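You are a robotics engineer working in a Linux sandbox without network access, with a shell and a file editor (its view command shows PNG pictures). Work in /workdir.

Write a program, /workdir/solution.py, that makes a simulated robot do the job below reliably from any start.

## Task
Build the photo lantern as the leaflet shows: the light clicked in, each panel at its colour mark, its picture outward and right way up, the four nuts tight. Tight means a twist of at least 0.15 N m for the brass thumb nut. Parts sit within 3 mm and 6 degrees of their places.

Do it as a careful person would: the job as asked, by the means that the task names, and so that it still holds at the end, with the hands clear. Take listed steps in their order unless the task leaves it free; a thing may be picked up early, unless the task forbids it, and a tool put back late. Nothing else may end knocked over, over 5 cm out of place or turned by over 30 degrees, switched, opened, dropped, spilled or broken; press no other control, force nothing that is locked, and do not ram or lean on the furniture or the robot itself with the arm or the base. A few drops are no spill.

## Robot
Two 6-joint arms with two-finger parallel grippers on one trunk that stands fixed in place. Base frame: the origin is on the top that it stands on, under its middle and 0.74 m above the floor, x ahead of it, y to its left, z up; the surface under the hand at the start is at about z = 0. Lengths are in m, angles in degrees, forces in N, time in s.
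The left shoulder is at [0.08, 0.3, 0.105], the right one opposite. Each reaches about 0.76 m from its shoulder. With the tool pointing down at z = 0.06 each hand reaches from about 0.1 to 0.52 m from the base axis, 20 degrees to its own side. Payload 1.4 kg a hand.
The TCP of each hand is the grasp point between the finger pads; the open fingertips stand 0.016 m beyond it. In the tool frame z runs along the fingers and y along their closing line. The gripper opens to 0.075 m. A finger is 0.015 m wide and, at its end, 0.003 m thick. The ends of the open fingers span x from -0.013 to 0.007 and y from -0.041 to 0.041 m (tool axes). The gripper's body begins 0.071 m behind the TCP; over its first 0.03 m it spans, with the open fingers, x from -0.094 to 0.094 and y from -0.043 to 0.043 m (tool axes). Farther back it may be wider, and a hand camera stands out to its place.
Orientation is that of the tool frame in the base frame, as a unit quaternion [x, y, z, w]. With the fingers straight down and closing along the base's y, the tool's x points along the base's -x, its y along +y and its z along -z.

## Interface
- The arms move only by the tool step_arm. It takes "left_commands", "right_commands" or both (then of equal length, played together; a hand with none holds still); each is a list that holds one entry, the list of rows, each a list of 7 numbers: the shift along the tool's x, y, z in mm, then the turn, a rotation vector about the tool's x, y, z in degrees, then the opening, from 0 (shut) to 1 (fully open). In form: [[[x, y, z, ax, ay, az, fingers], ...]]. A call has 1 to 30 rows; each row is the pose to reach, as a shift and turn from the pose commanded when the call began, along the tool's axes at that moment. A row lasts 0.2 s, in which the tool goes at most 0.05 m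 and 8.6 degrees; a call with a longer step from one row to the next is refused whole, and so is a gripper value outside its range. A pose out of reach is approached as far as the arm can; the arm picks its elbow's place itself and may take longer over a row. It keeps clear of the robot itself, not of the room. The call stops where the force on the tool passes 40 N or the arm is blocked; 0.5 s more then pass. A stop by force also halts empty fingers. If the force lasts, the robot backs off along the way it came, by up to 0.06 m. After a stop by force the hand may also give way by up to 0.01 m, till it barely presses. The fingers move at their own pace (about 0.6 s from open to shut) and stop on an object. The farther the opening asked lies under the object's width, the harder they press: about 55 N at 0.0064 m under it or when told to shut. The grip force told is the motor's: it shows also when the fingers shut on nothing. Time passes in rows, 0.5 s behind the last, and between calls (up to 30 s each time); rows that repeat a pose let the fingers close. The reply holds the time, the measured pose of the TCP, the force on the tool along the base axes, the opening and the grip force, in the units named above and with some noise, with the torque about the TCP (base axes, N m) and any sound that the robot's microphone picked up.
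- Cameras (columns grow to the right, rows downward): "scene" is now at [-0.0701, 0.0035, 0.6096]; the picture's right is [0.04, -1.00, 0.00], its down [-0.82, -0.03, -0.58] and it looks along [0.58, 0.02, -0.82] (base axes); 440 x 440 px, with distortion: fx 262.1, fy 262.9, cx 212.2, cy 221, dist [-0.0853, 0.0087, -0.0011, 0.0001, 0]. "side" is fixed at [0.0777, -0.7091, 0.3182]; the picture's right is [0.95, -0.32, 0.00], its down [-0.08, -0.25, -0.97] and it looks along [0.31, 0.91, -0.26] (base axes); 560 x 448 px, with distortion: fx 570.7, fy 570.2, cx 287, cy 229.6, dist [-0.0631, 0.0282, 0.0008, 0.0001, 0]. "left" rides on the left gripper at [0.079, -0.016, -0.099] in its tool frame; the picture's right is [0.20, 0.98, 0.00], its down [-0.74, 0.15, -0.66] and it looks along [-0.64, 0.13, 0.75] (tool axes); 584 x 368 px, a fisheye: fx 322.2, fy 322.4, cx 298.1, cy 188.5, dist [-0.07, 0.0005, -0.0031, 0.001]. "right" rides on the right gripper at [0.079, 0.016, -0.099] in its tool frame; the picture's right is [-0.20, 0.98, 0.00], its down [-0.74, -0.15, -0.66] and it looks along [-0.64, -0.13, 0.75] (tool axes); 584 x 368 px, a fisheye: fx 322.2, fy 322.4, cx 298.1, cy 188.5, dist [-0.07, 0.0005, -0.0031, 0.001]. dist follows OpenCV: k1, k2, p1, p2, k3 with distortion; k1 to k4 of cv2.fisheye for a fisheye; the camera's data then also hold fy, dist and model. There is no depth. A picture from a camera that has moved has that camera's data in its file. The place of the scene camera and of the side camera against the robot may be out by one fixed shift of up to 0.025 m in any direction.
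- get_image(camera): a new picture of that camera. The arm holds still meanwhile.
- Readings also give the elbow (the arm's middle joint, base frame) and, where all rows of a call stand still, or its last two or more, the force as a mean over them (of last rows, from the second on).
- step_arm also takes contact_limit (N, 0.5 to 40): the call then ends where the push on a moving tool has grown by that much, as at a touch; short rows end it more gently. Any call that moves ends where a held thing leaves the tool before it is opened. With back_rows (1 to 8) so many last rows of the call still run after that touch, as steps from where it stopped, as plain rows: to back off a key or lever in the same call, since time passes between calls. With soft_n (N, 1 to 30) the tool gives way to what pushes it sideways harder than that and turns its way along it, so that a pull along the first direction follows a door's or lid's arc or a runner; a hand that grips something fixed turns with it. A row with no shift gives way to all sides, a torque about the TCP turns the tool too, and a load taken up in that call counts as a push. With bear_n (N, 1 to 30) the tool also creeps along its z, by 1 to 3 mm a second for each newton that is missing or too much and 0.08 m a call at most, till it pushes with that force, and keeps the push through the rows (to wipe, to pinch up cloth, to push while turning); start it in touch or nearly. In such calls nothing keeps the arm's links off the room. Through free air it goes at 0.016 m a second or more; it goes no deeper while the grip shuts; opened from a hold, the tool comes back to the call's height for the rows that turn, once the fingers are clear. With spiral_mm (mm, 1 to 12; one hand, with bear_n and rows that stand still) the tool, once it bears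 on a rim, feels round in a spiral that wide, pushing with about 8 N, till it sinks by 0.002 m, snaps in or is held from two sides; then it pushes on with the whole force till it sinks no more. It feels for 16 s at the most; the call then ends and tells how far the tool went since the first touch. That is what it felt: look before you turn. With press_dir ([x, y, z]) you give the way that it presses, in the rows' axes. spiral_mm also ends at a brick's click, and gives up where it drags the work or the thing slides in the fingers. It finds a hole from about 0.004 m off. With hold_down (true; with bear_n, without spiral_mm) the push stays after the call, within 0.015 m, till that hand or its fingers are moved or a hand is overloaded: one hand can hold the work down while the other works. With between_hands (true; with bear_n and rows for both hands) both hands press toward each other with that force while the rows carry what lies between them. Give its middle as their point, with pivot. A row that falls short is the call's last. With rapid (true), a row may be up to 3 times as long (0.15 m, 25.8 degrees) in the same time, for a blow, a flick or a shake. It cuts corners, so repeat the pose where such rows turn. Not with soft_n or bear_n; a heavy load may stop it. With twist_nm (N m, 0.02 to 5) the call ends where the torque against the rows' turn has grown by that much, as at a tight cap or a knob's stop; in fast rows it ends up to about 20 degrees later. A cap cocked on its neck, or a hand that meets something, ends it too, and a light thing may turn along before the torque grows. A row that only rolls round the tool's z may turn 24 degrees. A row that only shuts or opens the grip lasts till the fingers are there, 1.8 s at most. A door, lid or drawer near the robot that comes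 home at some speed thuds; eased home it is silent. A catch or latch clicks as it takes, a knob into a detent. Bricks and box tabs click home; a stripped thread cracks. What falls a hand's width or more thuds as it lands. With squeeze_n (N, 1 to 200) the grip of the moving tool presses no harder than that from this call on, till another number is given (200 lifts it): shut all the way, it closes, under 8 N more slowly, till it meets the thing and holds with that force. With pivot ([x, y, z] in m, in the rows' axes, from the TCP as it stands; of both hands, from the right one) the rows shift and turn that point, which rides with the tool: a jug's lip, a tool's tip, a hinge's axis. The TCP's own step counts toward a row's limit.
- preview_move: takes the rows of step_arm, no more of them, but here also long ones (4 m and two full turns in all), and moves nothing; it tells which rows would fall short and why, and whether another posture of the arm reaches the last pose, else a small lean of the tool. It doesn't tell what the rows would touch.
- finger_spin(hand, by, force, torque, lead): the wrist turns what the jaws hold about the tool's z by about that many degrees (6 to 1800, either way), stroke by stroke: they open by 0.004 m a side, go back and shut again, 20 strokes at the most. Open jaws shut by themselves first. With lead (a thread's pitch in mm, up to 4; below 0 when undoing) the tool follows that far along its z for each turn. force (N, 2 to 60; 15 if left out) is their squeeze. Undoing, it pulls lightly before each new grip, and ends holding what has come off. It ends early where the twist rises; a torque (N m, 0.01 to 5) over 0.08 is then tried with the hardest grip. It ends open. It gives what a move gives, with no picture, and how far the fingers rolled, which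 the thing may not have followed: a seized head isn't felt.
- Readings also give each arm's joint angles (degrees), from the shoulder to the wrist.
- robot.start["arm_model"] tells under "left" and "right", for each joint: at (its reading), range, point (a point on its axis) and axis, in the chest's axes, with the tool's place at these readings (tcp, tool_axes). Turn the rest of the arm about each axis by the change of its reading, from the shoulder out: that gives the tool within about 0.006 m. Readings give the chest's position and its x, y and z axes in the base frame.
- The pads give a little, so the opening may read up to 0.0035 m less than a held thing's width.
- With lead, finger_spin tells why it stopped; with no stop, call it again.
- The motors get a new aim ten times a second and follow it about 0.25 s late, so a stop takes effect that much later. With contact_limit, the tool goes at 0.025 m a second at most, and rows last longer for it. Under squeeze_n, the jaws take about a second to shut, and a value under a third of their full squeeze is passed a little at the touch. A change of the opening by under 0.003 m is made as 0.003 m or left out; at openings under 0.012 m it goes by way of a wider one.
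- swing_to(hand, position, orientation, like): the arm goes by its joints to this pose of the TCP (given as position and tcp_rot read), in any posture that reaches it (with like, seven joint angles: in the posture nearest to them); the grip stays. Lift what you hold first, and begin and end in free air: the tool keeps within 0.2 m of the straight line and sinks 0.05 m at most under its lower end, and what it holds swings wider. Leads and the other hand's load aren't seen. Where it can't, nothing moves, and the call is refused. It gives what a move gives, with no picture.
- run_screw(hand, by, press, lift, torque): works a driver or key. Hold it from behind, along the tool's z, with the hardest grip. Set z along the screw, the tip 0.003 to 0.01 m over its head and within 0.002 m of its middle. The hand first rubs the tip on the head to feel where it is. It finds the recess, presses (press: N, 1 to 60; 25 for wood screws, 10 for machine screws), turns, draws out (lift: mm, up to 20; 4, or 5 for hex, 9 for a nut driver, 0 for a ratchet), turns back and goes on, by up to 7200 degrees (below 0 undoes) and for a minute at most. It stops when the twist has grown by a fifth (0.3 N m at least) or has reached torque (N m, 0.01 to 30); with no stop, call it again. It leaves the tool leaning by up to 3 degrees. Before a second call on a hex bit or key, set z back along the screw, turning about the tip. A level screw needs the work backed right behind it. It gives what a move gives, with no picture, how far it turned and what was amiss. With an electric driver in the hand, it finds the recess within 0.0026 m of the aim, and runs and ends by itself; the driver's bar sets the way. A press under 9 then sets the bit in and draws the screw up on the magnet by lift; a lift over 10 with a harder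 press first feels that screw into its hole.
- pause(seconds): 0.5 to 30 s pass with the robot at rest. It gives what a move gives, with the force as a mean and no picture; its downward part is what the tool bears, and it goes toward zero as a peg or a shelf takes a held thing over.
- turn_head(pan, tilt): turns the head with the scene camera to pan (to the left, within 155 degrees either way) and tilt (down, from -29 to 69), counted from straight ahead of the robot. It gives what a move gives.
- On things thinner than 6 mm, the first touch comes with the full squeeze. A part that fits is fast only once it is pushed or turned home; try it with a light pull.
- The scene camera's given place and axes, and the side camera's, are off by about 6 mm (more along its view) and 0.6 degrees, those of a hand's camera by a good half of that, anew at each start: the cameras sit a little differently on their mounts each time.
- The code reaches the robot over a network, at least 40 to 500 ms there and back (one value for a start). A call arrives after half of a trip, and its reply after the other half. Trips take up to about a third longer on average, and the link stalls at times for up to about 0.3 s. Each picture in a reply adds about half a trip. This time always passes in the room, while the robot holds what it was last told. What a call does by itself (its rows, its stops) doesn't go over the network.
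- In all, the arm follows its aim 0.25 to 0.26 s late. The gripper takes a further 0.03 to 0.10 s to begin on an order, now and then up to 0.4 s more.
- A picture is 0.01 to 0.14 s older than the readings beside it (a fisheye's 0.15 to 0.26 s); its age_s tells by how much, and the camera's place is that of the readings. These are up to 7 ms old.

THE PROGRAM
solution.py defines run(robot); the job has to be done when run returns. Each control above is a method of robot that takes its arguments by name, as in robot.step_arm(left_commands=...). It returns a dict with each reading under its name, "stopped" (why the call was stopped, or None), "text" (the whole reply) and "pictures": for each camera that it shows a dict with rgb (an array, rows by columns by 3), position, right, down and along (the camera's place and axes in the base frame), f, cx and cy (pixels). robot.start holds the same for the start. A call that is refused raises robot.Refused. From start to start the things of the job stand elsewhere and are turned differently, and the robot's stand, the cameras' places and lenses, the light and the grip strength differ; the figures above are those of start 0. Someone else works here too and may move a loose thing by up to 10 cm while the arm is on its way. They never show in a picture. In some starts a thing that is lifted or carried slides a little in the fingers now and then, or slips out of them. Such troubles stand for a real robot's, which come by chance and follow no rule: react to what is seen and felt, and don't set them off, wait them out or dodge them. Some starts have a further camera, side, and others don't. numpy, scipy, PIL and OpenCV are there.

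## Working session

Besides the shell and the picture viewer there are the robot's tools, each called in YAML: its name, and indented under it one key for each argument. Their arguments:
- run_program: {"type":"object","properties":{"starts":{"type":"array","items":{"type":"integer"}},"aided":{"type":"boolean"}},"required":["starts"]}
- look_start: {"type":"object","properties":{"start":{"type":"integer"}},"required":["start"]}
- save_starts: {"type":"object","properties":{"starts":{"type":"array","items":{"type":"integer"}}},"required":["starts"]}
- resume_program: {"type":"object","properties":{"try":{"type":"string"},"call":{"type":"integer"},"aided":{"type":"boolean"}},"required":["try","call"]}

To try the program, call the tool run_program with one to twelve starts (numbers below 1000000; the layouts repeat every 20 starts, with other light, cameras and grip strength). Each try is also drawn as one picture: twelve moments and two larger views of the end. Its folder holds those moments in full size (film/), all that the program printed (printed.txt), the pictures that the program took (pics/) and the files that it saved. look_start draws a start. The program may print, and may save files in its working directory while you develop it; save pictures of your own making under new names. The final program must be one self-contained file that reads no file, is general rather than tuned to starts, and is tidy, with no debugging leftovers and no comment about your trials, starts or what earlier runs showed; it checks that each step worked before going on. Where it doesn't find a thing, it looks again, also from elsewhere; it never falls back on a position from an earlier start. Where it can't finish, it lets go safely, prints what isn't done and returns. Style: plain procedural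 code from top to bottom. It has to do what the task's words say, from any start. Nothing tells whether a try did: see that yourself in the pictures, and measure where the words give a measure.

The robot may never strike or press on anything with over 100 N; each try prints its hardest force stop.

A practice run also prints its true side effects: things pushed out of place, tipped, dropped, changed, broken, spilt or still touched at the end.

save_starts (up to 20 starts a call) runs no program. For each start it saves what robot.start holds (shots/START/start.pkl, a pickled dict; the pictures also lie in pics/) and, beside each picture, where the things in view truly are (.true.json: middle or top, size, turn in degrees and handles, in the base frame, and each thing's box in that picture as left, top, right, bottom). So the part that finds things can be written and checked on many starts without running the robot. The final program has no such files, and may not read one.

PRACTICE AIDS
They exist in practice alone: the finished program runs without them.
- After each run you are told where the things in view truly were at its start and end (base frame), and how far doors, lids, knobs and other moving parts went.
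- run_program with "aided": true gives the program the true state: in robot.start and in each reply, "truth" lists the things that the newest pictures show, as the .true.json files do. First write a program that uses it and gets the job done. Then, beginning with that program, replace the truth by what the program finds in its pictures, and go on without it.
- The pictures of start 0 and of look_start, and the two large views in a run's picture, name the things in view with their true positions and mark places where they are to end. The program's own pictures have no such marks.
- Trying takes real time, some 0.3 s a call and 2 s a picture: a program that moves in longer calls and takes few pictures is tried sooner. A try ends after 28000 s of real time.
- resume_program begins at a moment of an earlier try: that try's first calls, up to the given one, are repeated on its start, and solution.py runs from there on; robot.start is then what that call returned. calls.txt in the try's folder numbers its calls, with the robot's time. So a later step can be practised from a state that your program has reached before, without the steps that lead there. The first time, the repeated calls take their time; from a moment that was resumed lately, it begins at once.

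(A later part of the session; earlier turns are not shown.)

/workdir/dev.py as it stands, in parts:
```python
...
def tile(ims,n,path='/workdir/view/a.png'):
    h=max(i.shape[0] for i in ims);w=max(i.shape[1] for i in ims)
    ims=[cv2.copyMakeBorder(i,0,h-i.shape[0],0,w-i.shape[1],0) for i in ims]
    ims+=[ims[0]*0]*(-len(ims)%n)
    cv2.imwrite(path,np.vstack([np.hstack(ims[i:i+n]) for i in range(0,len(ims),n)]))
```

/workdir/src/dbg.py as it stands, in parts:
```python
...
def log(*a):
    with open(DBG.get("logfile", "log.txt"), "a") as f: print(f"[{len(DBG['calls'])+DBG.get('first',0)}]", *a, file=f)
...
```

```bash
cd /workdir && cat src/arm.py src/est.py src/find.py src/dbg.py mk.sh
```

```text
# ---------------------------------------------------------------- the arms

HANDS = ("left", "right")
JOINTS = [0, 1, 3, 4, 5, 6]
BACKLASH = np.array([0.13, 0.02, 0.01, 0.01, 0.06, 0.02])
FLEX = np.array([0, 0.06, 0.14, 0.1, 0.54, 0.49])
FRICTION = np.array([0.18, 0.4, 0.45, 0.35, 0.2, 0.25])
OPEN = 75.0

arms = {}
link = {}


class Failed(Exception):
    """A step that could not be done."""


def read_pose(reply, hand):
    return pose(np.array(reply[hand + "_position"]) * 1000, Rotation.from_quat(reply[hand + "_tcp_rot"]).as_matrix())


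def set_up_arms(robot):
    link["robot"] = robot
    start = robot.start
    for hand in HANDS:
        model = start["arm_model"][hand]
        home = pose(read_pose(start, hand)[:3, 3], Rotation.from_matrix(np.array(model["tool_axes"]).T).as_matrix())
        at = np.array(model["at"])[JOINTS]
        arms[hand] = {
            "at": at, "home": home, "limits": np.array(model["range"])[JOINTS],
            "points": (np.array(model["point"])[JOINTS] - model["tcp"]) * 1000 + home[:3, 3],
            "axes": unit(np.array(model["axis"])[JOINTS]),
            "mount": inv(home) @ stated_pose(start["pictures"][hand]),
            "q": at.copy(), "aim": at.copy(), "goal": at.copy(), "play": np.zeros(6), "seen_from": home,
            "lag": np.array([-FRICTION, FRICTION]), "jaws": OPEN, "gap": start[hand + "_opening"] * 1000}


def chain(hand, q):
    """The tool's pose in the robot's frame at joint angles q, with the joints' points and axes."""
    arm = arms[hand]
    R, shift, points, axes = np.eye(3), np.zeros(3), [], []
    for point, axis, angle in zip(arm["points"], arm["axes"], q - arm["at"]):
        points.append(R @ point + shift)
        axes.append(R @ axis)
        R = R @ rot(axis * angle)
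        shift = points[-1] - R @ point
    return pose(shift, R) @ arm["home"], np.array(points), np.array(axes)


def jacobian(hand, q):
    """Shift of the tool (mm) and its turn (degrees) for each degree of each joint."""
    T, points, axes = chain(hand, q)
    return np.vstack([np.radians(np.cross(axes, T[:3, 3] - points)).T, axes.T])


def solve(hand, forward, T, q):
    """Joint angles near q at which forward(q) is T, and their margin to the joints' ends."""
    q = np.array(q, float)
    weight = np.array([1, 1, 1, 3, 3, 3])
    for _ in range(40):
        now = forward(q)
        miss = np.r_[T[:3, 3] - now[:3, 3], rvec(T @ inv(now))] * weight
        if np.abs(miss).max() < 0.01:
            limits = arms[hand]["limits"]
            return q, np.minimum(q - limits[:, 0], limits[:, 1] - q).min()
        J = jacobian(hand, q) * weight[:, None]
        step = np.linalg.solve(J.T @ J + 1e-3 * np.eye(6), J.T @ miss)
        q += step * min(1, 25 / np.abs(step).max())
    return q, -180.0


def note_joints(hand, T, guess):
    arm = arms[hand]
    q = solve(hand, lambda q: chain(hand, q)[0], T, guess)[0]
    arm["play"] = np.clip(arm["play"] - (q - arm["q"]), -BACKLASH, BACKLASH)
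    arm["q"] = q


def note_reply(reply):
    for hand in HANDS:
        note_joints(hand, read_pose(reply, hand), np.array(reply[hand + "_joint angles"])[JOINTS])
        arms[hand]["gap"] = reply[hand + "_opening"] * 1000
        arms[hand]["force"] = np.array(reply[hand + "_contact_force"])
    link["reply"] = reply
    return reply


def play(hand, aims, jaws=None, **options):
    """Sends joint aims as rows, with one opening (mm) or one for each row; tells why it stopped, if so."""
    arm = arms[hand]
    jaws = np.broadcast_to(arm["jaws"] if jaws is None else jaws, len(aims))
    for first in range(0, len(aims), 30):
        back = inv(chain(hand, arm["aim"])[0])
        rows = [[*map(float, six(back @ chain(hand, q)[0])), float(np.clip(gap / OPEN, 0, 1))]
                for q, gap in zip(aims[first:first + 30], jaws[first:first + 30])]
        reply = note_reply(link["robot"].step_arm(**{hand + "_commands": [rows]}, **options))
        arm["aim"], arm["jaws"] = np.array(aims[first + len(rows) - 1]), jaws[first + len(rows) - 1]
        log_reply(hand, reply)  #DBG
        if reply["stopped"] or "out of reach" in reply["text"]:
            arm["aim"], arm["goal"] = arm["q"].copy(), arm["q"].copy()
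            return reply["stopped"] or "out of reach"
    return None


def follow(hand, path, jaws=None, free=True, **options):
    """Takes the joints along a path, leading each by what its friction holds it back."""
    arm = arms[hand]
    before = arm["q"].copy()
    last = before if free else arm["goal"]
    lead = arm["aim"] - last
    ways, aims = np.zeros(6), []
    for q in path:
        ways = np.where(np.abs(q - last) > 0.025, np.sign(q - last), ways)
        lead = np.where(ways > 0, arm["lag"][1], np.where(ways < 0, arm["lag"][0], lead))
        aims.append(np.clip(q + lead, arm["limits"][:, 0] + 0.3, arm["limits"][:, 1] - 0.3))
        last = q
    arm["goal"] = np.array(path[-1])
    stopped = play(hand, aims, jaws, **options)
    if free and not stopped:
        for j in np.nonzero(ways)[0]:
            side = int(ways[j] > 0)
            change = arm["aim"][j] - arm["q"][j] - arm["lag"][side, j]
            if abs(arm["q"][j] - before[j]) < 1.0 or abs(change) < 0.4:
                arm["lag"][side, j] += np.clip(change, -0.3, 0.3) * 0.85
    return stopped


# ---------------------------------------------------------------- what is known of arms and things

# One Gaussian holds the kit's place, each arm's errors and every part's pose, six numbers to a block.
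belief = {"x": np.zeros(0), "P": np.zeros((0, 0)), "blocks": {}}
things = {}
FINGER, WRIST = finger_shape(), wrist_shape()
DRIFT = np.array([0.4, 0.4, 0.4, 0.12, 0.12, 0.12])


def reset_block(name, sigma):
    """Gives a block (a new one if need be) the value zero and this spread or covariance."""
    if name not in belief["blocks"]:
        n = len(belief["x"])
        belief["blocks"][name] = slice(n, n + 6)
        belief["x"] = np.pad(belief["x"], (0, 6))
        belief["P"] = np.pad(belief["P"], (0, 6))
    block = belief["blocks"][name]
    belief["x"][block] = 0
    belief["P"][block, :] = 0
    belief["P"][:, block] = 0
    loosen(name, sigma)


def loosen(name, sigma):
    block = belief["blocks"][name]
    belief["P"][block, block] += np.diag(np.square(sigma)) if np.ndim(sigma) == 1 else sigma


def value(name, x=None):
    return (belief["x"] if x is None else x)[belief["blocks"][name]]


def spread(name):
    return np.sqrt(np.diag(belief["P"])[belief["blocks"][name]])


def set_up_belief(kit):
    link["kit"] = kit
    reset_block("kit", (15, 15, 0.5, 0.1, 0.1, 2))
    for hand in HANDS:
        reset_block(hand + " mount", (4, 3, 5, 0.4, 0.4, 0.4))
        reset_block(hand + " joints", (0.7, 0.7, 0.7, 3.5, 3, 3))
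        reset_block(hand + " foot", (3, 3, 3, 0.4, 0.8, 0.4))
        reset_block(hand + " drift", DRIFT)


def tool_at(hand, q, x=None, play_of=None):
    """Where the tool truly is, in the kit's frame, when the joints read q."""
    arm = arms[hand]
    T, points, axes = chain(hand, q)
    centres = np.array([(points[1] + points[2]) / 2, (points[2] + points[3]) / 2, points[4], carry(T, (0, 0, -100))])
    weights = np.array([1.2, 1.0, 0.6, 0.8]) * 9.81e-3
    load = np.zeros(6)
    for j in range(1, 6):
        lever = weights[min(j - 1, 3):] @ (centres[min(j - 1, 3):] - points[j])
        load[j] = axes[j, 1] * lever[0] - axes[j, 0] * lever[1]
    offsets = value(hand + " joints", x)
    slack = arm["play"] if play_of is None else play_of
    true = chain(hand, q + offsets + slack + FLEX * load)[0]
    true[:3, 3] += arm["home"][:3, 3] - chain(hand, arm["at"] + offsets)[0][:3, 3]
    kit = link["kit"] @ nudge(value("kit", x))
    return nudge(value(hand + " foot", x)) @ inv(kit) @ true @ nudge(value(hand + " drift", x))


def tool(hand, x=None):
    return tool_at(hand, arms[hand]["q"], x)


def camera(hand, x=None):
    mount = arms[hand]["mount"]
    error = value(hand + " mount", x)
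    return tool(hand, x) @ pose(mount[:3, 3] + error[:3], rot(error[3:]) @ mount[:3, :3])


def put(name, T, sigma, hand=None, shape=None, middle=None):
    """Sets a thing's pose: in the kit's frame, or in the frame of the tool that holds it."""
    thing = things.setdefault(name, {"middle": np.zeros(3)})
    thing.update(pose=T, hand=hand)
    if shape is not None:
        thing["shape"] = shape
    if middle is not None:
        thing["middle"] = np.array(middle, float)
    reset_block(name, sigma)


def in_holder(name, x=None):
    thing = things[name]
    return thing["pose"] @ pose(thing["middle"]) @ nudge(value(name, x)) @ pose(-thing["middle"])


def place_of(name, x=None):
    hand = things[name]["hand"]
    return tool(hand, x) @ in_holder(name, x) if hand else in_holder(name, x)


def gripper_parts(hand):
    T, half = tool(hand), arms[hand]["gap"] / 2
    return [(FINGER, T @ pose((0, half, 0))), (FINGER, T @ pose((0, -half, 0), turn(180))), (WRIST, T)]


def blockers_for(hand, name):
    """Everything but the named thing that can stand in a camera's way, posed in that camera."""
    parts = gripper_parts("left") + gripper_parts("right")
    parts += [(thing["shape"], place_of(other)) for other, thing in things.items() if other != name]
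    back = inv(camera(hand))
    return [(shape, back @ T) for shape, T in parts]


def look(hand):
    """A picture of a hand's camera; the unmodelled part of the arm's error fades with the way gone."""
    pic = dict(link["robot"].get_image(camera=hand)["pictures"][hand], hand=hand)
    arm = arms[hand]
    note_joints(hand, stated_pose(pic) @ inv(arm["mount"]), arm["q"])
    now = chain(hand, arm["q"])[0]
    gone = six(inv(arm["seen_from"]) @ now)
    arm["seen_from"] = now
    keep = np.exp(-0.03 - np.linalg.norm(gone[:3]) / 150 - np.linalg.norm(gone[3:]) / 50)
    block = belief["blocks"][hand + " drift"]
    belief["x"][block] *= keep
    belief["P"][block, :] *= keep
    belief["P"][:, block] *= keep
    loosen(hand + " drift", DRIFT * np.sqrt(1 - keep ** 2))
    log_pic(pic)  #DBG
    return pic


def linearise(measure, names):
    """The slope of measure(x) over the named blocks."""
    x = belief["x"]
    first = measure(x)
    H = np.zeros((len(first), len(x)))
    for name in names:
        for k in range(len(x))[belief["blocks"][name]]:
            moved = x.copy()
            moved[k] += 0.01
            H[:, k] = (measure(moved) - first) / 0.01
    return H


def condition(H, S, change, after):
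    """Takes in that a measure with slope H and covariance S is now known to differ by change, within after."""
    gain = belief["P"] @ H.T @ np.linalg.inv(S)
    belief["x"] = belief["x"] + gain @ change
    P = belief["P"] - gain @ (S - after) @ gain.T
    belief["P"] = (P + P.T) / 2


def blocks_between(hand, name):
    names = [hand + " mount", name]
    holder = things[name]["hand"]
    if holder != hand:
        names += ["kit"] + [h + part for h in (hand, holder) if h for part in (" joints", " foot", " drift")]
    return names


def sight(pic, name, least=0.45, fewest=10):
    """Fits a thing to a hand's picture and, where enough of its edges are found, takes that in."""
    hand, thing = pic["hand"], things[name]
    middle = pose(thing["middle"])
    T = inv(camera(hand)) @ place_of(name) @ middle
    blockers = blockers_for(hand, name)
    if len(visible_pieces(pic, thing["shape"], T @ inv(middle), blockers)) < fewest:
        return 0.0
    H = linearise(lambda x: six(inv(T) @ inv(camera(hand, x)) @ place_of(name, x) @ middle),
                  blocks_between(hand, name))
    S = H @ belief["P"] @ H.T + np.diag([0.08, 0.08, 0.08, 0.06, 0.06, 0.06]) ** 2
    L = np.linalg.cholesky(S)
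    view = (pic, thing["shape"], lambda z: T @ nudge(L @ z) @ inv(middle), blockers)
    z, cov, share, count = fit([view], np.ones(6), wide=True)
    good = share >= least and count >= fewest and z @ z < 45
    log_sight(pic, name, view, z, L, share, count, good)  #DBG
    if not good:
        return 0.0
    condition(H, S, L @ z, L @ cov @ L.T)
    return share


# ---------------------------------------------------------------- moves in the kit's frame

def facing(yaw, lean=0.0, spin=0.0):
    """Fingers leaning from straight down toward the bearing yaw, then turned by spin about themselves."""
    return turn(yaw) @ rot((0, -lean, 0)) @ turn(spin) @ rot((0, 180, 0))


def reach(hand, T, near=None):
    """Joint readings that put the tool at T, and their margin to the joints' ends."""
    near = arms[hand]["q"] if near is None else near
    error = inv(chain(hand, near)[0]) @ link["kit"] @ tool_at(hand, near)
    q, margin = solve(hand, lambda q: chain(hand, q)[0], link["kit"] @ T @ inv(error), near)
    if margin < -20:
        return q, margin
    return solve(hand, lambda q: tool_at(hand, q), T, q)


def need(hand, T, near=None):
    q, margin = reach(hand, T, near)
    if margin < 0.3:
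        raise Failed("a pose is out of the %s arm's reach" % hand)
    return q


def joint_path(hand, q0, q1, pace=1.0):
    ends = six(inv(chain(hand, q0)[0]) @ chain(hand, q1)[0])
    n = int(max(np.linalg.norm(ends[:3]) / 28, np.linalg.norm(ends[3:]) / 6.5, np.abs(q1 - q0).max() / 6) / pace) + 1
    while True:
        path = [q0 + (q1 - q0) * k / n for k in range(n + 1)]
        poses = [chain(hand, q)[0] for q in path]
        steps = np.array([six(inv(a) @ b) for a, b in zip(poses, poses[1:])])
        if np.linalg.norm(steps[:, :3], axis=1).max() < 38 and np.linalg.norm(steps[:, 3:], axis=1).max() < 7:
            return path[1:]
        n += 1


def straight_path(hand, T, step=20.0, start=None):
    q = arms[hand]["goal"] if start is None else start
    T0 = tool_at(hand, q)
    shift, spin = T[:3, 3] - T0[:3, 3], rvec(T @ inv(T0))
    n = int(max(np.linalg.norm(shift) / step, np.linalg.norm(spin) / 6)) + 1
    path = []
    for k in range(1, n + 1):
        q = need(hand, pose(T0[:3, 3] + shift * k / n, rot(spin * k / n) @ T0[:3, :3]), q)
        path.append(q)
    return path


def sweep(hand, T, jaws=None):
    """To T by the joints, through free air."""
    path = joint_path(hand, arms[hand]["goal"], need(hand, T))
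    return follow(hand, path + path[-1:], jaws)


def settle(hand, T, within=0.35, tip=(0, 0, 0)):
    """Corrects, in free air, what friction has left, till the point tip of the tool is within so much of its place."""
    for _ in range(6):
        now = tool(hand)
        miss = np.linalg.norm(carry(now, tip) - carry(T, tip))
        log("   settle", hand, round(miss, 2), rvec(now @ inv(T)))  #DBG
        if miss < within and np.linalg.norm(rvec(now @ inv(T))) < max(0.4, within):
            return
        follow(hand, straight_path(hand, T, start=arms[hand]["q"]))


# ---------------------------------------------------------------- finding the kit

def colour_masks(pic):
    """Where a picture shows each of the four colours of the marks and panels."""
    hue, saturation, light = cv2.split(cv2.cvtColor(pic["rgb"], cv2.COLOR_RGB2HSV).astype(int))
    masks = {"green": (hue > 38) & (hue < 88) & (saturation > 70),
             "blue": (hue > 98) & (hue < 130) & (saturation > 70),
             "red": ((hue < 6) | (hue > 170)) & (saturation > 140),
             "yellow": (hue > 18) & (hue < 33) & (saturation > 165)}
    return {colour: (mask & (light > 25)).astype(np.float32) for colour, mask in masks.items()}


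def mark_score(masks, pixels_of):
    """How well the four colour marks match, where pixels_of gives the pixels of a point of the base."""
    total = 0
    for colour, yaw in SIDES.items():
        mask = cv2.GaussianBlur(masks[colour], (0, 0), 1.2)
        on = sum(sample(mask, pixels_of(turn(yaw) @ (55.4, y, 26))) for y in np.linspace(-18, 18, 5)) / 5
        off = sum(sample(mask, pixels_of(turn(yaw) @ (x, y, 26))) for x in (36, 76) for y in (-10, 10)) / 4
        total = total + np.sqrt(np.maximum(on - off, 0))
    return total


def kit_in_scene(pic):
    """The base's pose in the robot's frame, roughly, from the head's camera; None if it isn't seen."""
    back, masks = inv(stated_pose(pic)), colour_masks(pic)
    grid = np.stack([*np.meshgrid(np.arange(120, 560, 4.0), np.arange(-300, 300, 4.0))], -1)
    grid = np.dstack([grid, 0 * grid[..., 0]])
    best = (1.6, None)
    for yaw in range(-42, 43, 6):
        score = mark_score(masks, lambda p: project(pic, carry(back, grid + turn(yaw) @ p)))
        if score.max() > best[0]:
            best = (score.max(), pose(grid.reshape(-1, 3)[score.argmax()], turn(yaw)))
    log("kit in scene", best[0], None if best[1] is None else six(best[1]))  #DBG
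    return best[1]


def spot_base(pic):
    """Takes in where the colour marks lie in a hand's picture, however far from where they were expected."""
    hand = pic["hand"]
    shifts = np.stack(np.meshgrid(np.arange(-110, 111, 2.0), np.arange(-110, 111, 2.0)), -1)
    T = inv(camera(hand))
    score = mark_score(colour_masks(pic), lambda p: project(pic, carry(T, p)) + shifts)
    log("spot", hand, score.max(), shifts.reshape(-1, 2)[score.argmax()])  #DBG
    if score.max() < 1.8:
        return False
    found = project(pic, carry(T, (0, 0, 26))) + shifts.reshape(-1, 2)[score.argmax()]
    for noise in (20.0, 5.0):
        def pixel(x):
            return project(pic, carry(inv(camera(hand, x)), (0, 0, 26)))
        H = linearise(pixel, blocks_between(hand, "base"))
        condition(H, H @ belief["P"] @ H.T + noise ** 2 * np.eye(2), found - pixel(belief["x"]), np.zeros((2, 2)))
    return True


def bearing(hand, point):
    """Bearing of a point of the kit's frame from an arm's foot."""
    foot = carry(inv(link["kit"] @ nudge(value("kit"))), arms[hand]["points"][0])
    return np.degrees(np.arctan2(point[1] - foot[1], point[0] - foot[0]))


def view_pose(hand, target, R, distance, below=14.0):
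    """Tool pose with the axes R whose camera sees target at this distance, so many degrees clear of its axis."""
    mount = arms[hand]["mount"]
    way = rot((below, 0, 0)) @ (0, 0, 1)
    return pose(np.array(target, float) - R @ carry(mount, way * distance), R)


def rest_pose(hand):
    foot = carry(inv(link["kit"]), arms[hand]["points"][0])
    return pose((foot[0] + 250, foot[1], 205), facing(0, 20))


def sight_fixed(pic):
    shares = [sight(pic, name) for name in ("base", "board")]
    return shares[0]


def calibrate(hand):
    """Learns an arm's errors from several views of the base."""
    side = 1 if hand == "left" else -1
    ahead = bearing(hand, (0, 0))
    good = 0
    for yaw, lean, spin, distance in ((0, 20, 0, 300), (10, 30, -45, 290), (-10, 30, 50, 290), (5, 14, 0, 250)):
        T = view_pose(hand, (0, 0, 26), facing(ahead + yaw * side, lean, spin * side), distance, 20)
        T[2, 3] = max(T[2, 3], 185)
        if reach(hand, T)[1] < 1:
            log("skip view", T[:3, 3])  #DBG
            continue
        sweep(hand, T)
        pic = look(hand)
        if good or spot_base(pic):
            good += sight_fixed(pic) > 0
    log("calibrated", hand, good, *[value(hand + k) for k in (" mount", " joints", " foot")], value("kit"))  #DBG
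    if good < 2:
        raise Failed("the base wasn't found with the %s hand's camera" % hand)


def find_kit(robot):
    set_up_arms(robot)
    kit = kit_in_scene(robot.start["pictures"]["scene"])
    set_up_belief(kit)
    put("base", pose(), np.full(6, 0.01), shape=base_shape(), middle=(0, 0, 50))
    put("board", pose(), (0.3, 0.3, 0.1, 0.03, 0.03, 0.1), shape=board_shape())
    for k, pin in enumerate(PINS):
        put("post %d" % k, pose((*pin, MAT_TOP)), (0.7, 0.7, 0.2, 0.4, 0.4, 3), shape=post_shape(), middle=(0, 0, 45))
    for k, stand in enumerate(STANDS):
        put("panel %d" % k, pose((*stand, MAT_TOP), turn(180)), (1, 2, 0.2, 0.3, 2, 2), shape=panel_shape("red"),
            middle=(0, 0, 30))
    for hand in HANDS:
        now = tool(hand)
        follow(hand, straight_path(hand, pose(now[:3, 3] + (-6, 0, 45), rot((0, -12, 0)) @ now[:3, :3])))
        sweep(hand, rest_pose(hand))
    for hand in HANDS:
        calibrate(hand)
        sweep(hand, rest_pose(hand))


import pickle, os, time
np.set_printoptions(suppress=True, linewidth=220, precision=2)
DBG = {"calls": [], "pics": 0, "sights": []}
def log(*a):
    with open(DBG.get("logfile", "log.txt"), "a") as f: print(f"[{len(DBG['calls'])+DBG.get('first',0)}]", *a, file=f)
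def log_reply(hand, reply):
    extra = [l for l in reply["text"].split("\n") if l and not l.startswith(("time", "left_", "right_", "chest", "head", "left joints", "right joints"))]
    if extra: log("   TEXT", extra)
def log_pic(pic):
    pic["n"] = len(DBG["calls"]) + DBG.get("first", 0)
def log_sight(pic, name, view, z, L, share, count, good):
    log("   sight", pic["hand"], name, "ok" if good else "BAD", f"{share:.2f} {count} z2={z@z:.1f}", L @ z)
    if "hook" in DBG: DBG["hook"](pic, name, view, z, good)
def truth(word):
    for c in DBG["calls"][::-1]:
        if c[2].get("truth"): return [o for o in c[2]["truth"] if word in o["name"]]
    return [o for o in link["robot"].start.get("truth", []) if word in o["name"]]
class Recorder:
    def __init__(s, robot): s.r = robot; s.start = robot.start; s.Refused = robot.Refused
    def __getattr__(s, k):
        def call(**kw):
            r = getattr(s.r, k)(**kw); DBG["calls"].append((k, kw, r)); return r
        return call
def checkpoint(tag):
    if "hook" in DBG: return
    pickle.dump(dict(arms=arms, belief=belief, things=things, link={k: v for k, v in link.items() if k not in ("robot", "reply")}, n=len(DBG["calls"]) + DBG.get("first", 0)), open(f"cp_{tag}.pkl", "wb"))
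    log("CHECKPOINT", tag)
def restore(robot, path):
    c = pickle.load(open(path, "rb")); arms.update(c["arms"]); belief.update(c["belief"]); things.update(c["things"]); link.update(c["link"]); link["robot"] = robot; DBG["first"] = c["n"]
def run(robot):
    rec = Recorder(robot)
    try: main(rec)
    except BaseException:
        import traceback; log(traceback.format_exc()); print(traceback.format_exc()[-600:])
    finally:
        if "hook" not in DBG: pickle.dump((dict(robot.start), DBG["calls"]), open("log.pkl", "wb"))
#!/bin/bash
# mk.sh file... : dev build
cd /workdir; cat src/head.py src/geo.py src/fit.py src/shapes.py src/arm.py src/est.py src/find.py $(ls src/steps.py 2>/dev/null) src/dbg.py "$@" > solution.py
```

```bash
cd /workdir && rm -f cal1.pkl cal2.pkl cal3.pkl && cat dev.py replay.py fake.py src/exp3.py && ls runs runs/006_start0 && df -h . | tail -1 && cat runs/006_start0/log.txt | head -120
```

```text
import pickle,json,glob,sys,os,time
for _n in ('head','geo','fit','shapes'):
    if os.path.exists(f'/workdir/src/{_n}.py'): exec(compile(open(f'/workdir/src/{_n}.py').read(),f'/workdir/src/{_n}.py','exec'))
np.set_printoptions(suppress=True,linewidth=200,precision=2)
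def shots(run):
    L=pickle.load(open(run+'/log.pkl','rb'));out=[];last=None
    for r in L:
        if 'left_position' in r:last=r
        for h,c in r.get('pictures',{}).items(): out.append((h,c,last,r))
    return out
def base_of(n):
    b=[o for o in json.load(open(f'/workdir/shots/{n%20}/pics/000_scene.true.json'))['things'] if o['name']=='lantern base'][0]['centre']
    return np.array([b[0]*1000,b[1]*1000,0])
def draw(pic,items,z=2,crop=None,flip=True):
    im=cv2.resize(pic['rgb'][:,:,::-1],None,fx=z,fy=z,interpolation=cv2.INTER_CUBIC)
    for E,T,col in items:
        if not len(E):continue
        uv,al,n,w=piece_geometry(pic,E,T)
        for u,a,nn,ww in zip(uv,al,n,w):
            for sg in ((1,-1) if ww>0 else (0,)):
                p=[tuple(int(v) for v in ((u+sg*nn*ww+k*a*0.6+0.5)*z-0.5)*16) for k in(1,-1)]
                cv2.line(im,p[0],p[1],col,1,cv2.LINE_AA,4)
    if crop is not None:
        x0,y0,x1,y1=[int(max(v,0)*z) for v in crop];im=im[y0:y1,x0:x1]
    return np.ascontiguousarray(im[::-1,::-1]) if flip else im
def tile(ims,n,path='/workdir/view/a.png'):
    h=max(i.shape[0] for i in ims);w=max(i.shape[1] for i in ims)
    ims=[cv2.copyMakeBorder(i,0,h-i.shape[0],0,w-i.shape[1],0) for i in ims]
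    ims+=[ims[0]*0]*(-len(ims)%n)
    cv2.imwrite(path,np.vstack([np.hstack(ims[i:i+n]) for i in range(0,len(ims),n)]))
"""replay(run_dir, hook=None, sol=None, upto=None): runs the run's solution.py (or sol) against the recorded replies. returns globals"""
import sys,pickle,numpy as np,os
class End(BaseException):pass
def replay(run,hook=None,sol=None,upto=None,patch=None,before=None):
    run=os.path.abspath(run);g={};f=sol or run+'/solution.py';exec(compile(open(f).read(),f,'exec'),g)
    st,calls=pickle.load(open(run+'/log.pkl','rb'))
    os.makedirs('/tmp/replay',exist_ok=True);g['DBG']['logfile']='/tmp/replay/log.txt';open('/tmp/replay/log.txt','w')
    g['DBG']['hook']=(lambda *a:hook(g,*a)) if hook else (lambda *a:None)
    class R:
        start=st;Refused=ValueError;i=0
        def __getattr__(s,k):
            def call(**kw):
                if R.i>=len(calls) or (upto and R.i+g['DBG'].get('first',0)>=upto):raise End()
                if before:before(g,R.i+g['DBG'].get('first',0),k,kw)
                c=calls[R.i];R.i+=1
                if c[0]!=k:print('replay diverges at',R.i,k,c[0]);raise End()
                return c[2]
            return call
    if patch:patch(g)
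    cwd=os.getcwd();os.chdir('/tmp/replay')
    try:g['main'](g['Recorder'](R()))
    except End:pass
    finally:os.chdir(cwd)
    return g
"""dry run of solution.py on an ideal arm with static pictures (checks reach and syntax)"""
import sys,pickle,numpy as np,os
g={};exec(compile(open('/workdir/solution.py').read(),'solution.py','exec'),g)
st=pickle.load(open(f'/workdir/shots/{sys.argv[1]}/start.pkl','rb'))
os.makedirs('/tmp/fake',exist_ok=True);os.chdir('/tmp/fake');open('log.txt','w')
class R:
    start=st;Refused=ValueError
    def __init__(s): s.T={h:g['read_pose'](st,h) for h in g['HANDS']};s.op={h:.075 for h in s.T};s.t=0
    def rep(s):
        r=dict(stopped=None,text='',time=s.t)
        for h in s.T:
            q=g['solve'](h,lambda q:g['chain'](h,q)[0],s.T[h],g['arms'][h]['q'])[0]
            r.update({h+'_position':s.T[h][:3,3]/1000,h+'_tcp_rot':g['Rotation'].from_matrix(s.T[h][:3,:3]).as_quat(),h+'_joint angles':np.insert(q,2,0),h+'_opening':s.op[h],h+'_contact_force':[0,0,0]})
        return r
    def pause(s,**k):return s.rep()
    def step_arm(s,**k):
        for h in s.T:
            if h+'_commands' in k:
                rows=np.array(k[h+'_commands'][0]);s.t+=len(rows)*.2+.5;s.T[h]=s.T[h]@g['nudge'](rows[-1]);s.op[h]=rows[-1,6]*.075
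        return s.rep()
    def get_image(s,camera):
        p=dict(st['pictures'][camera]);C=s.T[camera]@g['arms'][camera]['mount']
        p.update(position=C[:3,3]/1000,right=C[:3,0],down=C[:3,1],along=C[:3,2]);return dict(pictures={camera:p})
g['spot_base']=lambda p:True;g['sight']=lambda *a,**k:1.0
r=R();g['run'](r);print(r.t);print(''.join(l for l in open('log.txt') if 'settle' not in l)[-int(sys.argv[2]) if len(sys.argv)>2 else -1200:])
def main(robot):
    find_kit(robot)
    checkpoint('kit')
    rng=np.random.default_rng(0)
    h='left'
    T=pose((-45,45,215),facing(0,30))
    sweep(h,T)
    for k in range(6):
        T=pose(T[:3,3]+rng.normal(0,1.2,3),rot(rng.normal(0,0.7,3))@T[:3,:3])
        log('target');settle(h,T,0.2,(40,0,70))
        if k<2:
            q=arms[h]['q'].copy();note_reply(robot.pause(seconds=5));log('creep',arms[h]['q']-q)
    log('lag',arms[h]['lag'])
    # gripper pictures
    for jaws in (75,20):
      for yaw,lean,spin in ((-45,15,-100),(-45,15,-45),(-45,15,0),(-45,15,45),(-45,15,95),(-45,50,0),(-45,50,60)):
        if jaws==20 and spin not in (-45,45):continue
        T=pose((-70,100,190),facing(yaw,lean,spin))
        if reach('left',T)[1]<1:log('skip',spin);continue
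        sweep('left',T,jaws)
        V=view_pose('right',(-80,100,215),facing(80,45),290,14)
        log('view',V[:3,3],reach('right',V)[1])
        if reach('right',V)[1]>1:sweep('right',V,75)
        sight_fixed(look('left'));pic=look('right');sight_fixed(pic)
        DBG.setdefault('g',[]).append((pic['n'],inv(camera('right'))@tool('left'),arms['left']['gap'],inv(tool('left'))@camera('left')))
    pickle.dump(DBG['g'],open('g.pkl','wb'))
    sweep('left',rest_pose('left'),75);sweep('right',rest_pose('right'))
    out=[]
    B=np.array([333,30,0])
    for h,tg in (('left',(274,211,28)),('left',(469,67,23)),('left',(425,215,60)),('right',(286,-185,19)),('right',(205,-65,11)),('right',(390,-176,50))):
        tg=np.array(tg)-B
        for yaw,lean,d in ((0,15,150),(-60,25,150),(60,25,150)):
            T=view_pose(h,tg,facing(bearing(h,tg)+yaw*0.3,lean,yaw),d,12)
            low=150 if tg[0]>0 else 75
            T=view_pose(h,tg,T[:3,:3],d+max(0,low-T[2,3])*1.4,12)
            if reach(h,T)[1]<1:log('skip',tg,yaw);continue
            up=T.copy();up[2,3]=max(up[2,3],170)
            sweep(h,up);follow(h,straight_path(h,T)+[need(h,T)]);pic=look(h);sight_fixed(pic);out.append((pic['n'],h,camera(h),tool(h)));follow(h,straight_path(h,up))
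        sweep(h,rest_pose(h))
    pickle.dump(out,open('o.pkl','wb'))
runs:
003_start0
004_start0
004_start1
005_start2
005_start4
005_start7
006_start0

runs/006_start0:
calls.txt
cp_kit.pkl
film
film.png
g.pkl
log.pkl
log.txt
o.pkl
pics
printed.txt
solution.py
/dev/vda        252G  1.8G   80G   3% /
[0] kit in scene 3.1937459 [356.  32.   0.   0.   0.   0.]
[6] spot left 3.546517 [-30.   8.]
[6]    sight left base ok 0.88 230 z2=2.8 [-6.61  3.75  5.53 -0.43 -3.55  1.  ]
[6]    sight left board ok 0.67 77 z2=4.7 [0.09 0.61 0.98 0.23 0.11 0.13]
[8]    sight left base ok 0.92 239 z2=13.0 [ 0.07 -5.14  7.36 -1.   -0.15  0.25]
[8]    sight left board ok 0.84 53 z2=1.5 [-0.44  0.28  0.16  0.14  0.1  -0.  ]
[10]    sight left base ok 0.88 226 z2=3.7 [-0.53  3.03 -1.66  0.21  0.11  0.17]
[10]    sight left board ok 0.84 66 z2=1.9 [-0.32  0.23  0.21  0.06 -0.01  0.06]
[12]    sight left base ok 0.89 218 z2=2.1 [-0.8  -0.2   0.11 -0.01  0.1   0.05]
[12]    sight left board ok 0.67 65 z2=0.9 [-0.08  0.17  0.07  0.01  0.04  0.04]
[12] calibrated left 4 [-2.47 -4.02  2.37  0.27  0.09  0.21] [-0.75 -0.55  0.48  5.33 -1.35 -0.13] [ 0.33  0.85  3.2   0.3  -0.48 -0.03] [-23.04  -1.56  -0.06  -0.02   0.01   0.4 ]
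[15] spot right 3.9785562 [20. -8.]
[15]    sight right base ok 0.91 233 z2=2.1 [ 2.8   2.34 -5.95 -0.23  1.48  0.02]
[15]    sight right board ok 0.64 65 z2=0.5 [-0.2  -0.18  0.15 -0.09  0.07 -0.05]
[17]    sight right base ok 0.91 231 z2=0.7 [-0.15 -0.39 -0.37 -0.22 -0.1  -0.08]
[17]    sight right board ok 0.77 56 z2=0.5 [-0.11 -0.05  0.05  0.01 -0.02 -0.05]
[19]    sight right base ok 0.91 231 z2=0.8 [-0.17  0.28 -0.11  0.   -0.14  0.11]
[19]    sight right board ok 0.79 63 z2=1.0 [-0.17 -0.17  0.12 -0.02  0.02 -0.07]
[21]    sight right base ok 0.92 227 z2=1.3 [0.38 0.63 0.25 0.11 0.07 0.  ]
[21]    sight right board ok 0.78 75 z2=0.6 [-0.1  -0.09  0.05  0.01  0.06  0.02]
[21] calibrated right 4 [ 1.86 -1.34 -1.96  0.24 -0.22  0.07] [ 0.45 -0.1  -0.4   0.45  3.79  0.65] [ 0.03 -1.08  2.28 -0.   -0.37  0.14] [-23.01  -0.43  -0.13  -0.01   0.01   0.14]
[22] CHECKPOINT kit
[23] target
[23]    settle left 0.74 [-0.28  0.49 -0.02]
[24]    settle left 0.93 [ 0.07 -0.01 -0.21]
[25]    settle left 1.76 [ 0.27  0.1  -0.04]
[26]    settle left 0.92 [0.1  0.06 0.05]
[27]    settle left 1.54 [-0.13 -0.1   0.04]
[28]    settle left 1.17 [-0.07 -0.05  0.07]
[30] creep [ 0.03 -0.04  0.08 -0.03  0.01  0.03]
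[30] target
[30]    settle left 3.06 [ 1.04  0.41 -0.29]
[31]    settle left 1.17 [-0.18  0.01 -0.14]
[32]    settle left 1.27 [0.23 0.08 0.07]
[33]    settle left 0.85 [-0.08  0.01  0.02]
[34]    settle left 1.87 [0.13 0.23 0.08]
[35]    settle left 1.76 [0.16 0.1  0.1 ]
[37] creep [-0.    0.06 -0.16  0.09 -0.   -0.  ]
[37] target
[37]    settle left 3.27 [0.7  0.45 0.38]
[38]    settle left 1.1 [0.42 0.17 0.4 ]
[39]    settle left 1.67 [ 0.34 -0.08  0.17]
[40]    settle left 2.17 [-0.27 -0.42  0.13]
[41]    settle left 2.05 [-0.34  0.33 -0.46]
[42]    settle left 2.27 [ 0.02  0.41 -0.26]
[43] target
[43]    settle left 2.62 [-0.89  0.63 -0.18]
[44]    settle left 1.03 [0.01 0.25 0.17]
[45]    settle left 2.41 [-0.15 -0.48  0.07]
[46]    settle left 0.42 [-0.11  0.02 -0.08]
[47]    settle left 1.21 [ 0.24  0.23 -0.14]
[48]    settle left 0.75 [-0.05 -0.13  0.23]
[49] target
[49]    settle left 2.04 [0.59 0.15 0.  ]
[50]    settle left 1.18 [ 0.16  0.03 -0.23]
[51]    settle left 1.15 [ 0.01  0.02 -0.07]
[52]    settle left 0.89 [-0.13 -0.06  0.23]
[53]    settle left 0.76 [-0.01  0.    0.11]
[54]    settle left 1.2 [-0.12 -0.12 -0.05]
[55] target
[55]    settle left 1.08 [-0.24 -0.05 -0.25]
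[56]    settle left 0.91 [-0.2   0.07 -0.36]
[57]    settle left 1.16 [-0.31  0.1  -0.1 ]
[58]    settle left 0.6 [ 0.17 -0.23  0.41]
[59]    settle left 0.72 [ 0.19 -0.26 -0.14]
[60]    settle left 0.96 [-0.16  0.19 -0.21]
[61] lag [[-0.04 -0.23 -0.44 -0.31 -0.   -0.1 ]
 [-0.07  0.39  0.27  0.29  0.21  0.11]]
[62] view [-114.51  -43.34  291.91] 22.596964443259026
[64]    sight left base ok 0.90 232 z2=7.0 [ 2.52  1.57  0.32  0.24 -0.17  0.38]
[64]    sight left board ok 0.81 73 z2=0.6 [-0.01 -0.15 -0.04 -0.07 -0.03  0.04]
[65]    sight right base ok 0.92 22 z2=0.2 [ 0.57  0.38  0.39  0.02 -0.09 -0.05]
[65]    sight right board ok 0.89 31 z2=3.3 [ 1.53  1.55  1.36  0.22 -0.24 -0.11]
[66] view [-114.51  -43.34  291.91] 22.653463479296178
[68]    sight left base ok 0.90 231 z2=0.4 [ 0.13 -0.07  0.27 -0.06 -0.01  0.01]
[68]    sight left board ok 0.77 72 z2=0.4 [ 0.08 -0.01  0.02  0.03 -0.05 -0.02]
[69]    sight right base BAD 0.28 5 z2=0.2 [ 0.12 -0.08 -0.02  0.    0.   -0.01]
[69]    sight right board ok 0.58 18 z2=0.4 [ 0.06 -0.19 -0.05 -0.05 -0.02 -0.01]
[70] view [-114.51  -43.34  291.91] 22.643590963855374
[72]    sight left base ok 0.92 214 z2=0.2 [ 0.22  0.15 -0.    0.02 -0.05  0.03]
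[72]    sight left board ok 0.79 79 z2=0.0 [ 0.   -0.02 -0.04 -0.    0.01  0.01]
[73]    sight right base BAD 0.45 9 z2=0.2 [ 0.16 -0.07 -0.01  0.   -0.   -0.01]
[73]    sight right board ok 0.88 28 z2=0.8 [ 0.33 -0.09  0.11 -0.02 -0.07 -0.03]
[74] view [-114.51  -43.34  291.91] 22.683803011293804
[76]    sight left base ok 0.90 217 z2=0.7 [-0.07  0.44 -0.07  0.02  0.    0.03]
[76]    sight left board ok 0.79 71 z2=0.9 [-0.11  0.1   0.12  0.02 -0.02  0.06]
[77]    sight right base ok 0.95 19 z2=0.4 [ 0.06 -0.26 -0.    0.01 -0.01 -0.02]
[77]    sight right board ok 0.88 28 z2=0.1 [ 0.02  0.08 -0.06  0.02  0.01 -0.02]
[78] view [-114.51  -43.34  291.91] 22.745854664280444
[80]    sight left base ok 0.89 149 z2=2.0 [-0.07  0.84 -0.43  0.15  0.01  0.07]
[80]    sight left board ok 0.81 60 z2=1.3 [-0.01  0.13  0.14  0.01 -0.08  0.02]
[81]    sight right base ok 0.91 20 z2=0.7 [ 0.1  -0.23  0.    0.   -0.01 -0.03]
[81]    sight right board ok 0.91 30 z2=0.2 [ 0.06  0.05  0.01  0.02 -0.02 -0.03]
[82] view [-114.51  -43.34  291.91] 22.793457722136623
[84]    sight left base ok 0.82 113 z2=1.4 [-0.02  0.05 -0.41  0.11 -0.07 -0.11]
[84]    sight left board ok 0.48 20 z2=1.5 [ 0.11  0.12 -0.02  0.13 -0.06 -0.03]
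[85]    sight right base ok 0.87 20 z2=0.2 [ 0.01 -0.15  0.02 -0.   -0.01 -0.02]
[85]    sight right board ok 0.88 29 z2=0.3 [ 0.1   0.    0.   -0.02 -0.01 -0.03]
[86] view [-114.51  -43.34  291.91] 22.78892157279067
[88]    sight left base ok 0.89 136 z2=8.5 [ 0.21  1.85 -0.7   0.26 -0.1   0.09]
[88]    sight left board ok 0.82 42 z2=0.3 [-0.17  0.03  0.12 -0.02 -0.01 -0.  ]
[89]    sight right base ok 0.90 18 z2=0.7 [ 0.09 -0.25  0.01  0.   -0.01 -0.03]
[89]    sight right board ok 0.91 29 z2=0.3 [ 0.02  0.1  -0.02  0.03  0.01 -0.03]
[90] view [-114.51  -43.34  291.91] 22.854449681464004
[92]    sight left base ok 0.90 167 z2=1.5 [-0.46 -0.61  0.02 -0.05  0.04 -0.08]
[92]    sight left board ok 0.80 66 z2=0.5 [ 0.08 -0.06  0.02  0.01 -0.05 -0.03]
[93]    sight right base ok 0.96 25 z2=0.0 [-0.02 -0.02 -0.01  0.    0.    0.01]
[93]    sight right board ok 0.91 30 z2=0.1 [-0.01  0.07 -0.07  0.02  0.02 -0.01]
[94] view [-114.51  -43.34  291.91] 22.854683668434674
[96]    sight left base ok 0.90 219 z2=0.8 [ 0.06  0.14  0.08 -0.05  0.03  0.11]
[96]    sight left board ok 0.87 79 z2=0.7 [-0.12  0.07  0.08  0.01 -0.01  0.06]
[97]    sight right base ok 0.91 20 z2=0.0 [-0.07 -0.06  0.02 -0.   -0.01 -0.01]
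[97]    sight right board ok 0.91 30 z2=0.1 [ 0.1   0.07  0.02  0.01 -0.01 -0.01]
[102]    sight left base ok 0.93 42 z2=3.1 [-1.69 -0.14 -0.08 -0.03  0.05 -0.11]
[102]    sight left board ok 0.69 52 z2=3.5 [-0.41  0.41  0.27 -0.06  0.03  0.19]
[106]    sight left base ok 0.80 130 z2=1.9 [-0.88 -0.32 -0.15  0.04 -0.01 -0.12]
[106]    sight left board ok 0.76 39 z2=1.3 [ 0.    0.05  0.04  0.08 -0.08 -0.07]
[110]    sight left base ok 1.00 14 z2=0.1 [ 0.04  0.14 -0.08 -0.01  0.02  0.02]
[110]    sight left board ok 0.59 19 z2=0.8 [-0.18  0.18 -0.17  0.06 -0.04  0.05]
[115]    sight left base ok 0.85 141 z2=7.8 [ 0.26 -1.41  0.77 -0.13 -0.07  0.1 ]
```

View /workdir/start0/pics/000_scene.png

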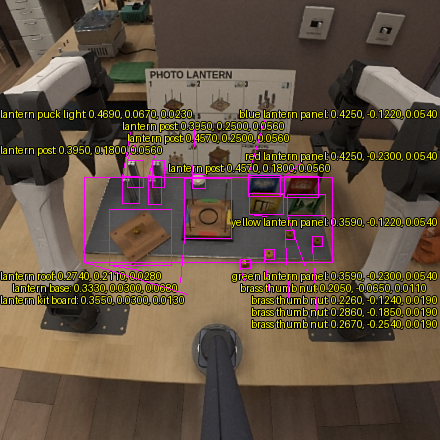

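```bash
cd /workdir && cat > t4.py <<'E'
from dev import *
st,calls=pickle.load(open('runs/006_start0/log.pkl','rb'))
O=pickle.load(open('runs/006_start0/o.pkl','rb'))
ims=[]
for n,h,C,T in O:
    p=calls[n-1][2]['pictures'][h]
    im=np.ascontiguousarray(p['rgb'][::-1,::-1,::-1]);cv2.putText(im,f'{len(ims)} n{n} {h}',(5,15),0,0.5,(0,255,255));ims.append(im)
tile(ims[:9],3,'view/a.png');tile(ims[9:],3,'view/b.png')
G=pickle.load(open('runs/006_start0/g.pkl','rb'))
ims=[]
for n,T,gap,C in G:
    p=calls[n-1][2]['pictures']['right']
    im=np.ascontiguousarray(p['rgb'][::-1,::-1,::-1]);cv2.putText(im,f'{len(ims)} n{n} {gap:.1f}',(5,15),0,0.5,(0,255,255));ims.append(im)
tile(ims,3,'view/c.png')
E
OMP_NUM_THREADS=1 python3 t4.py
```

```text
(no output)
```

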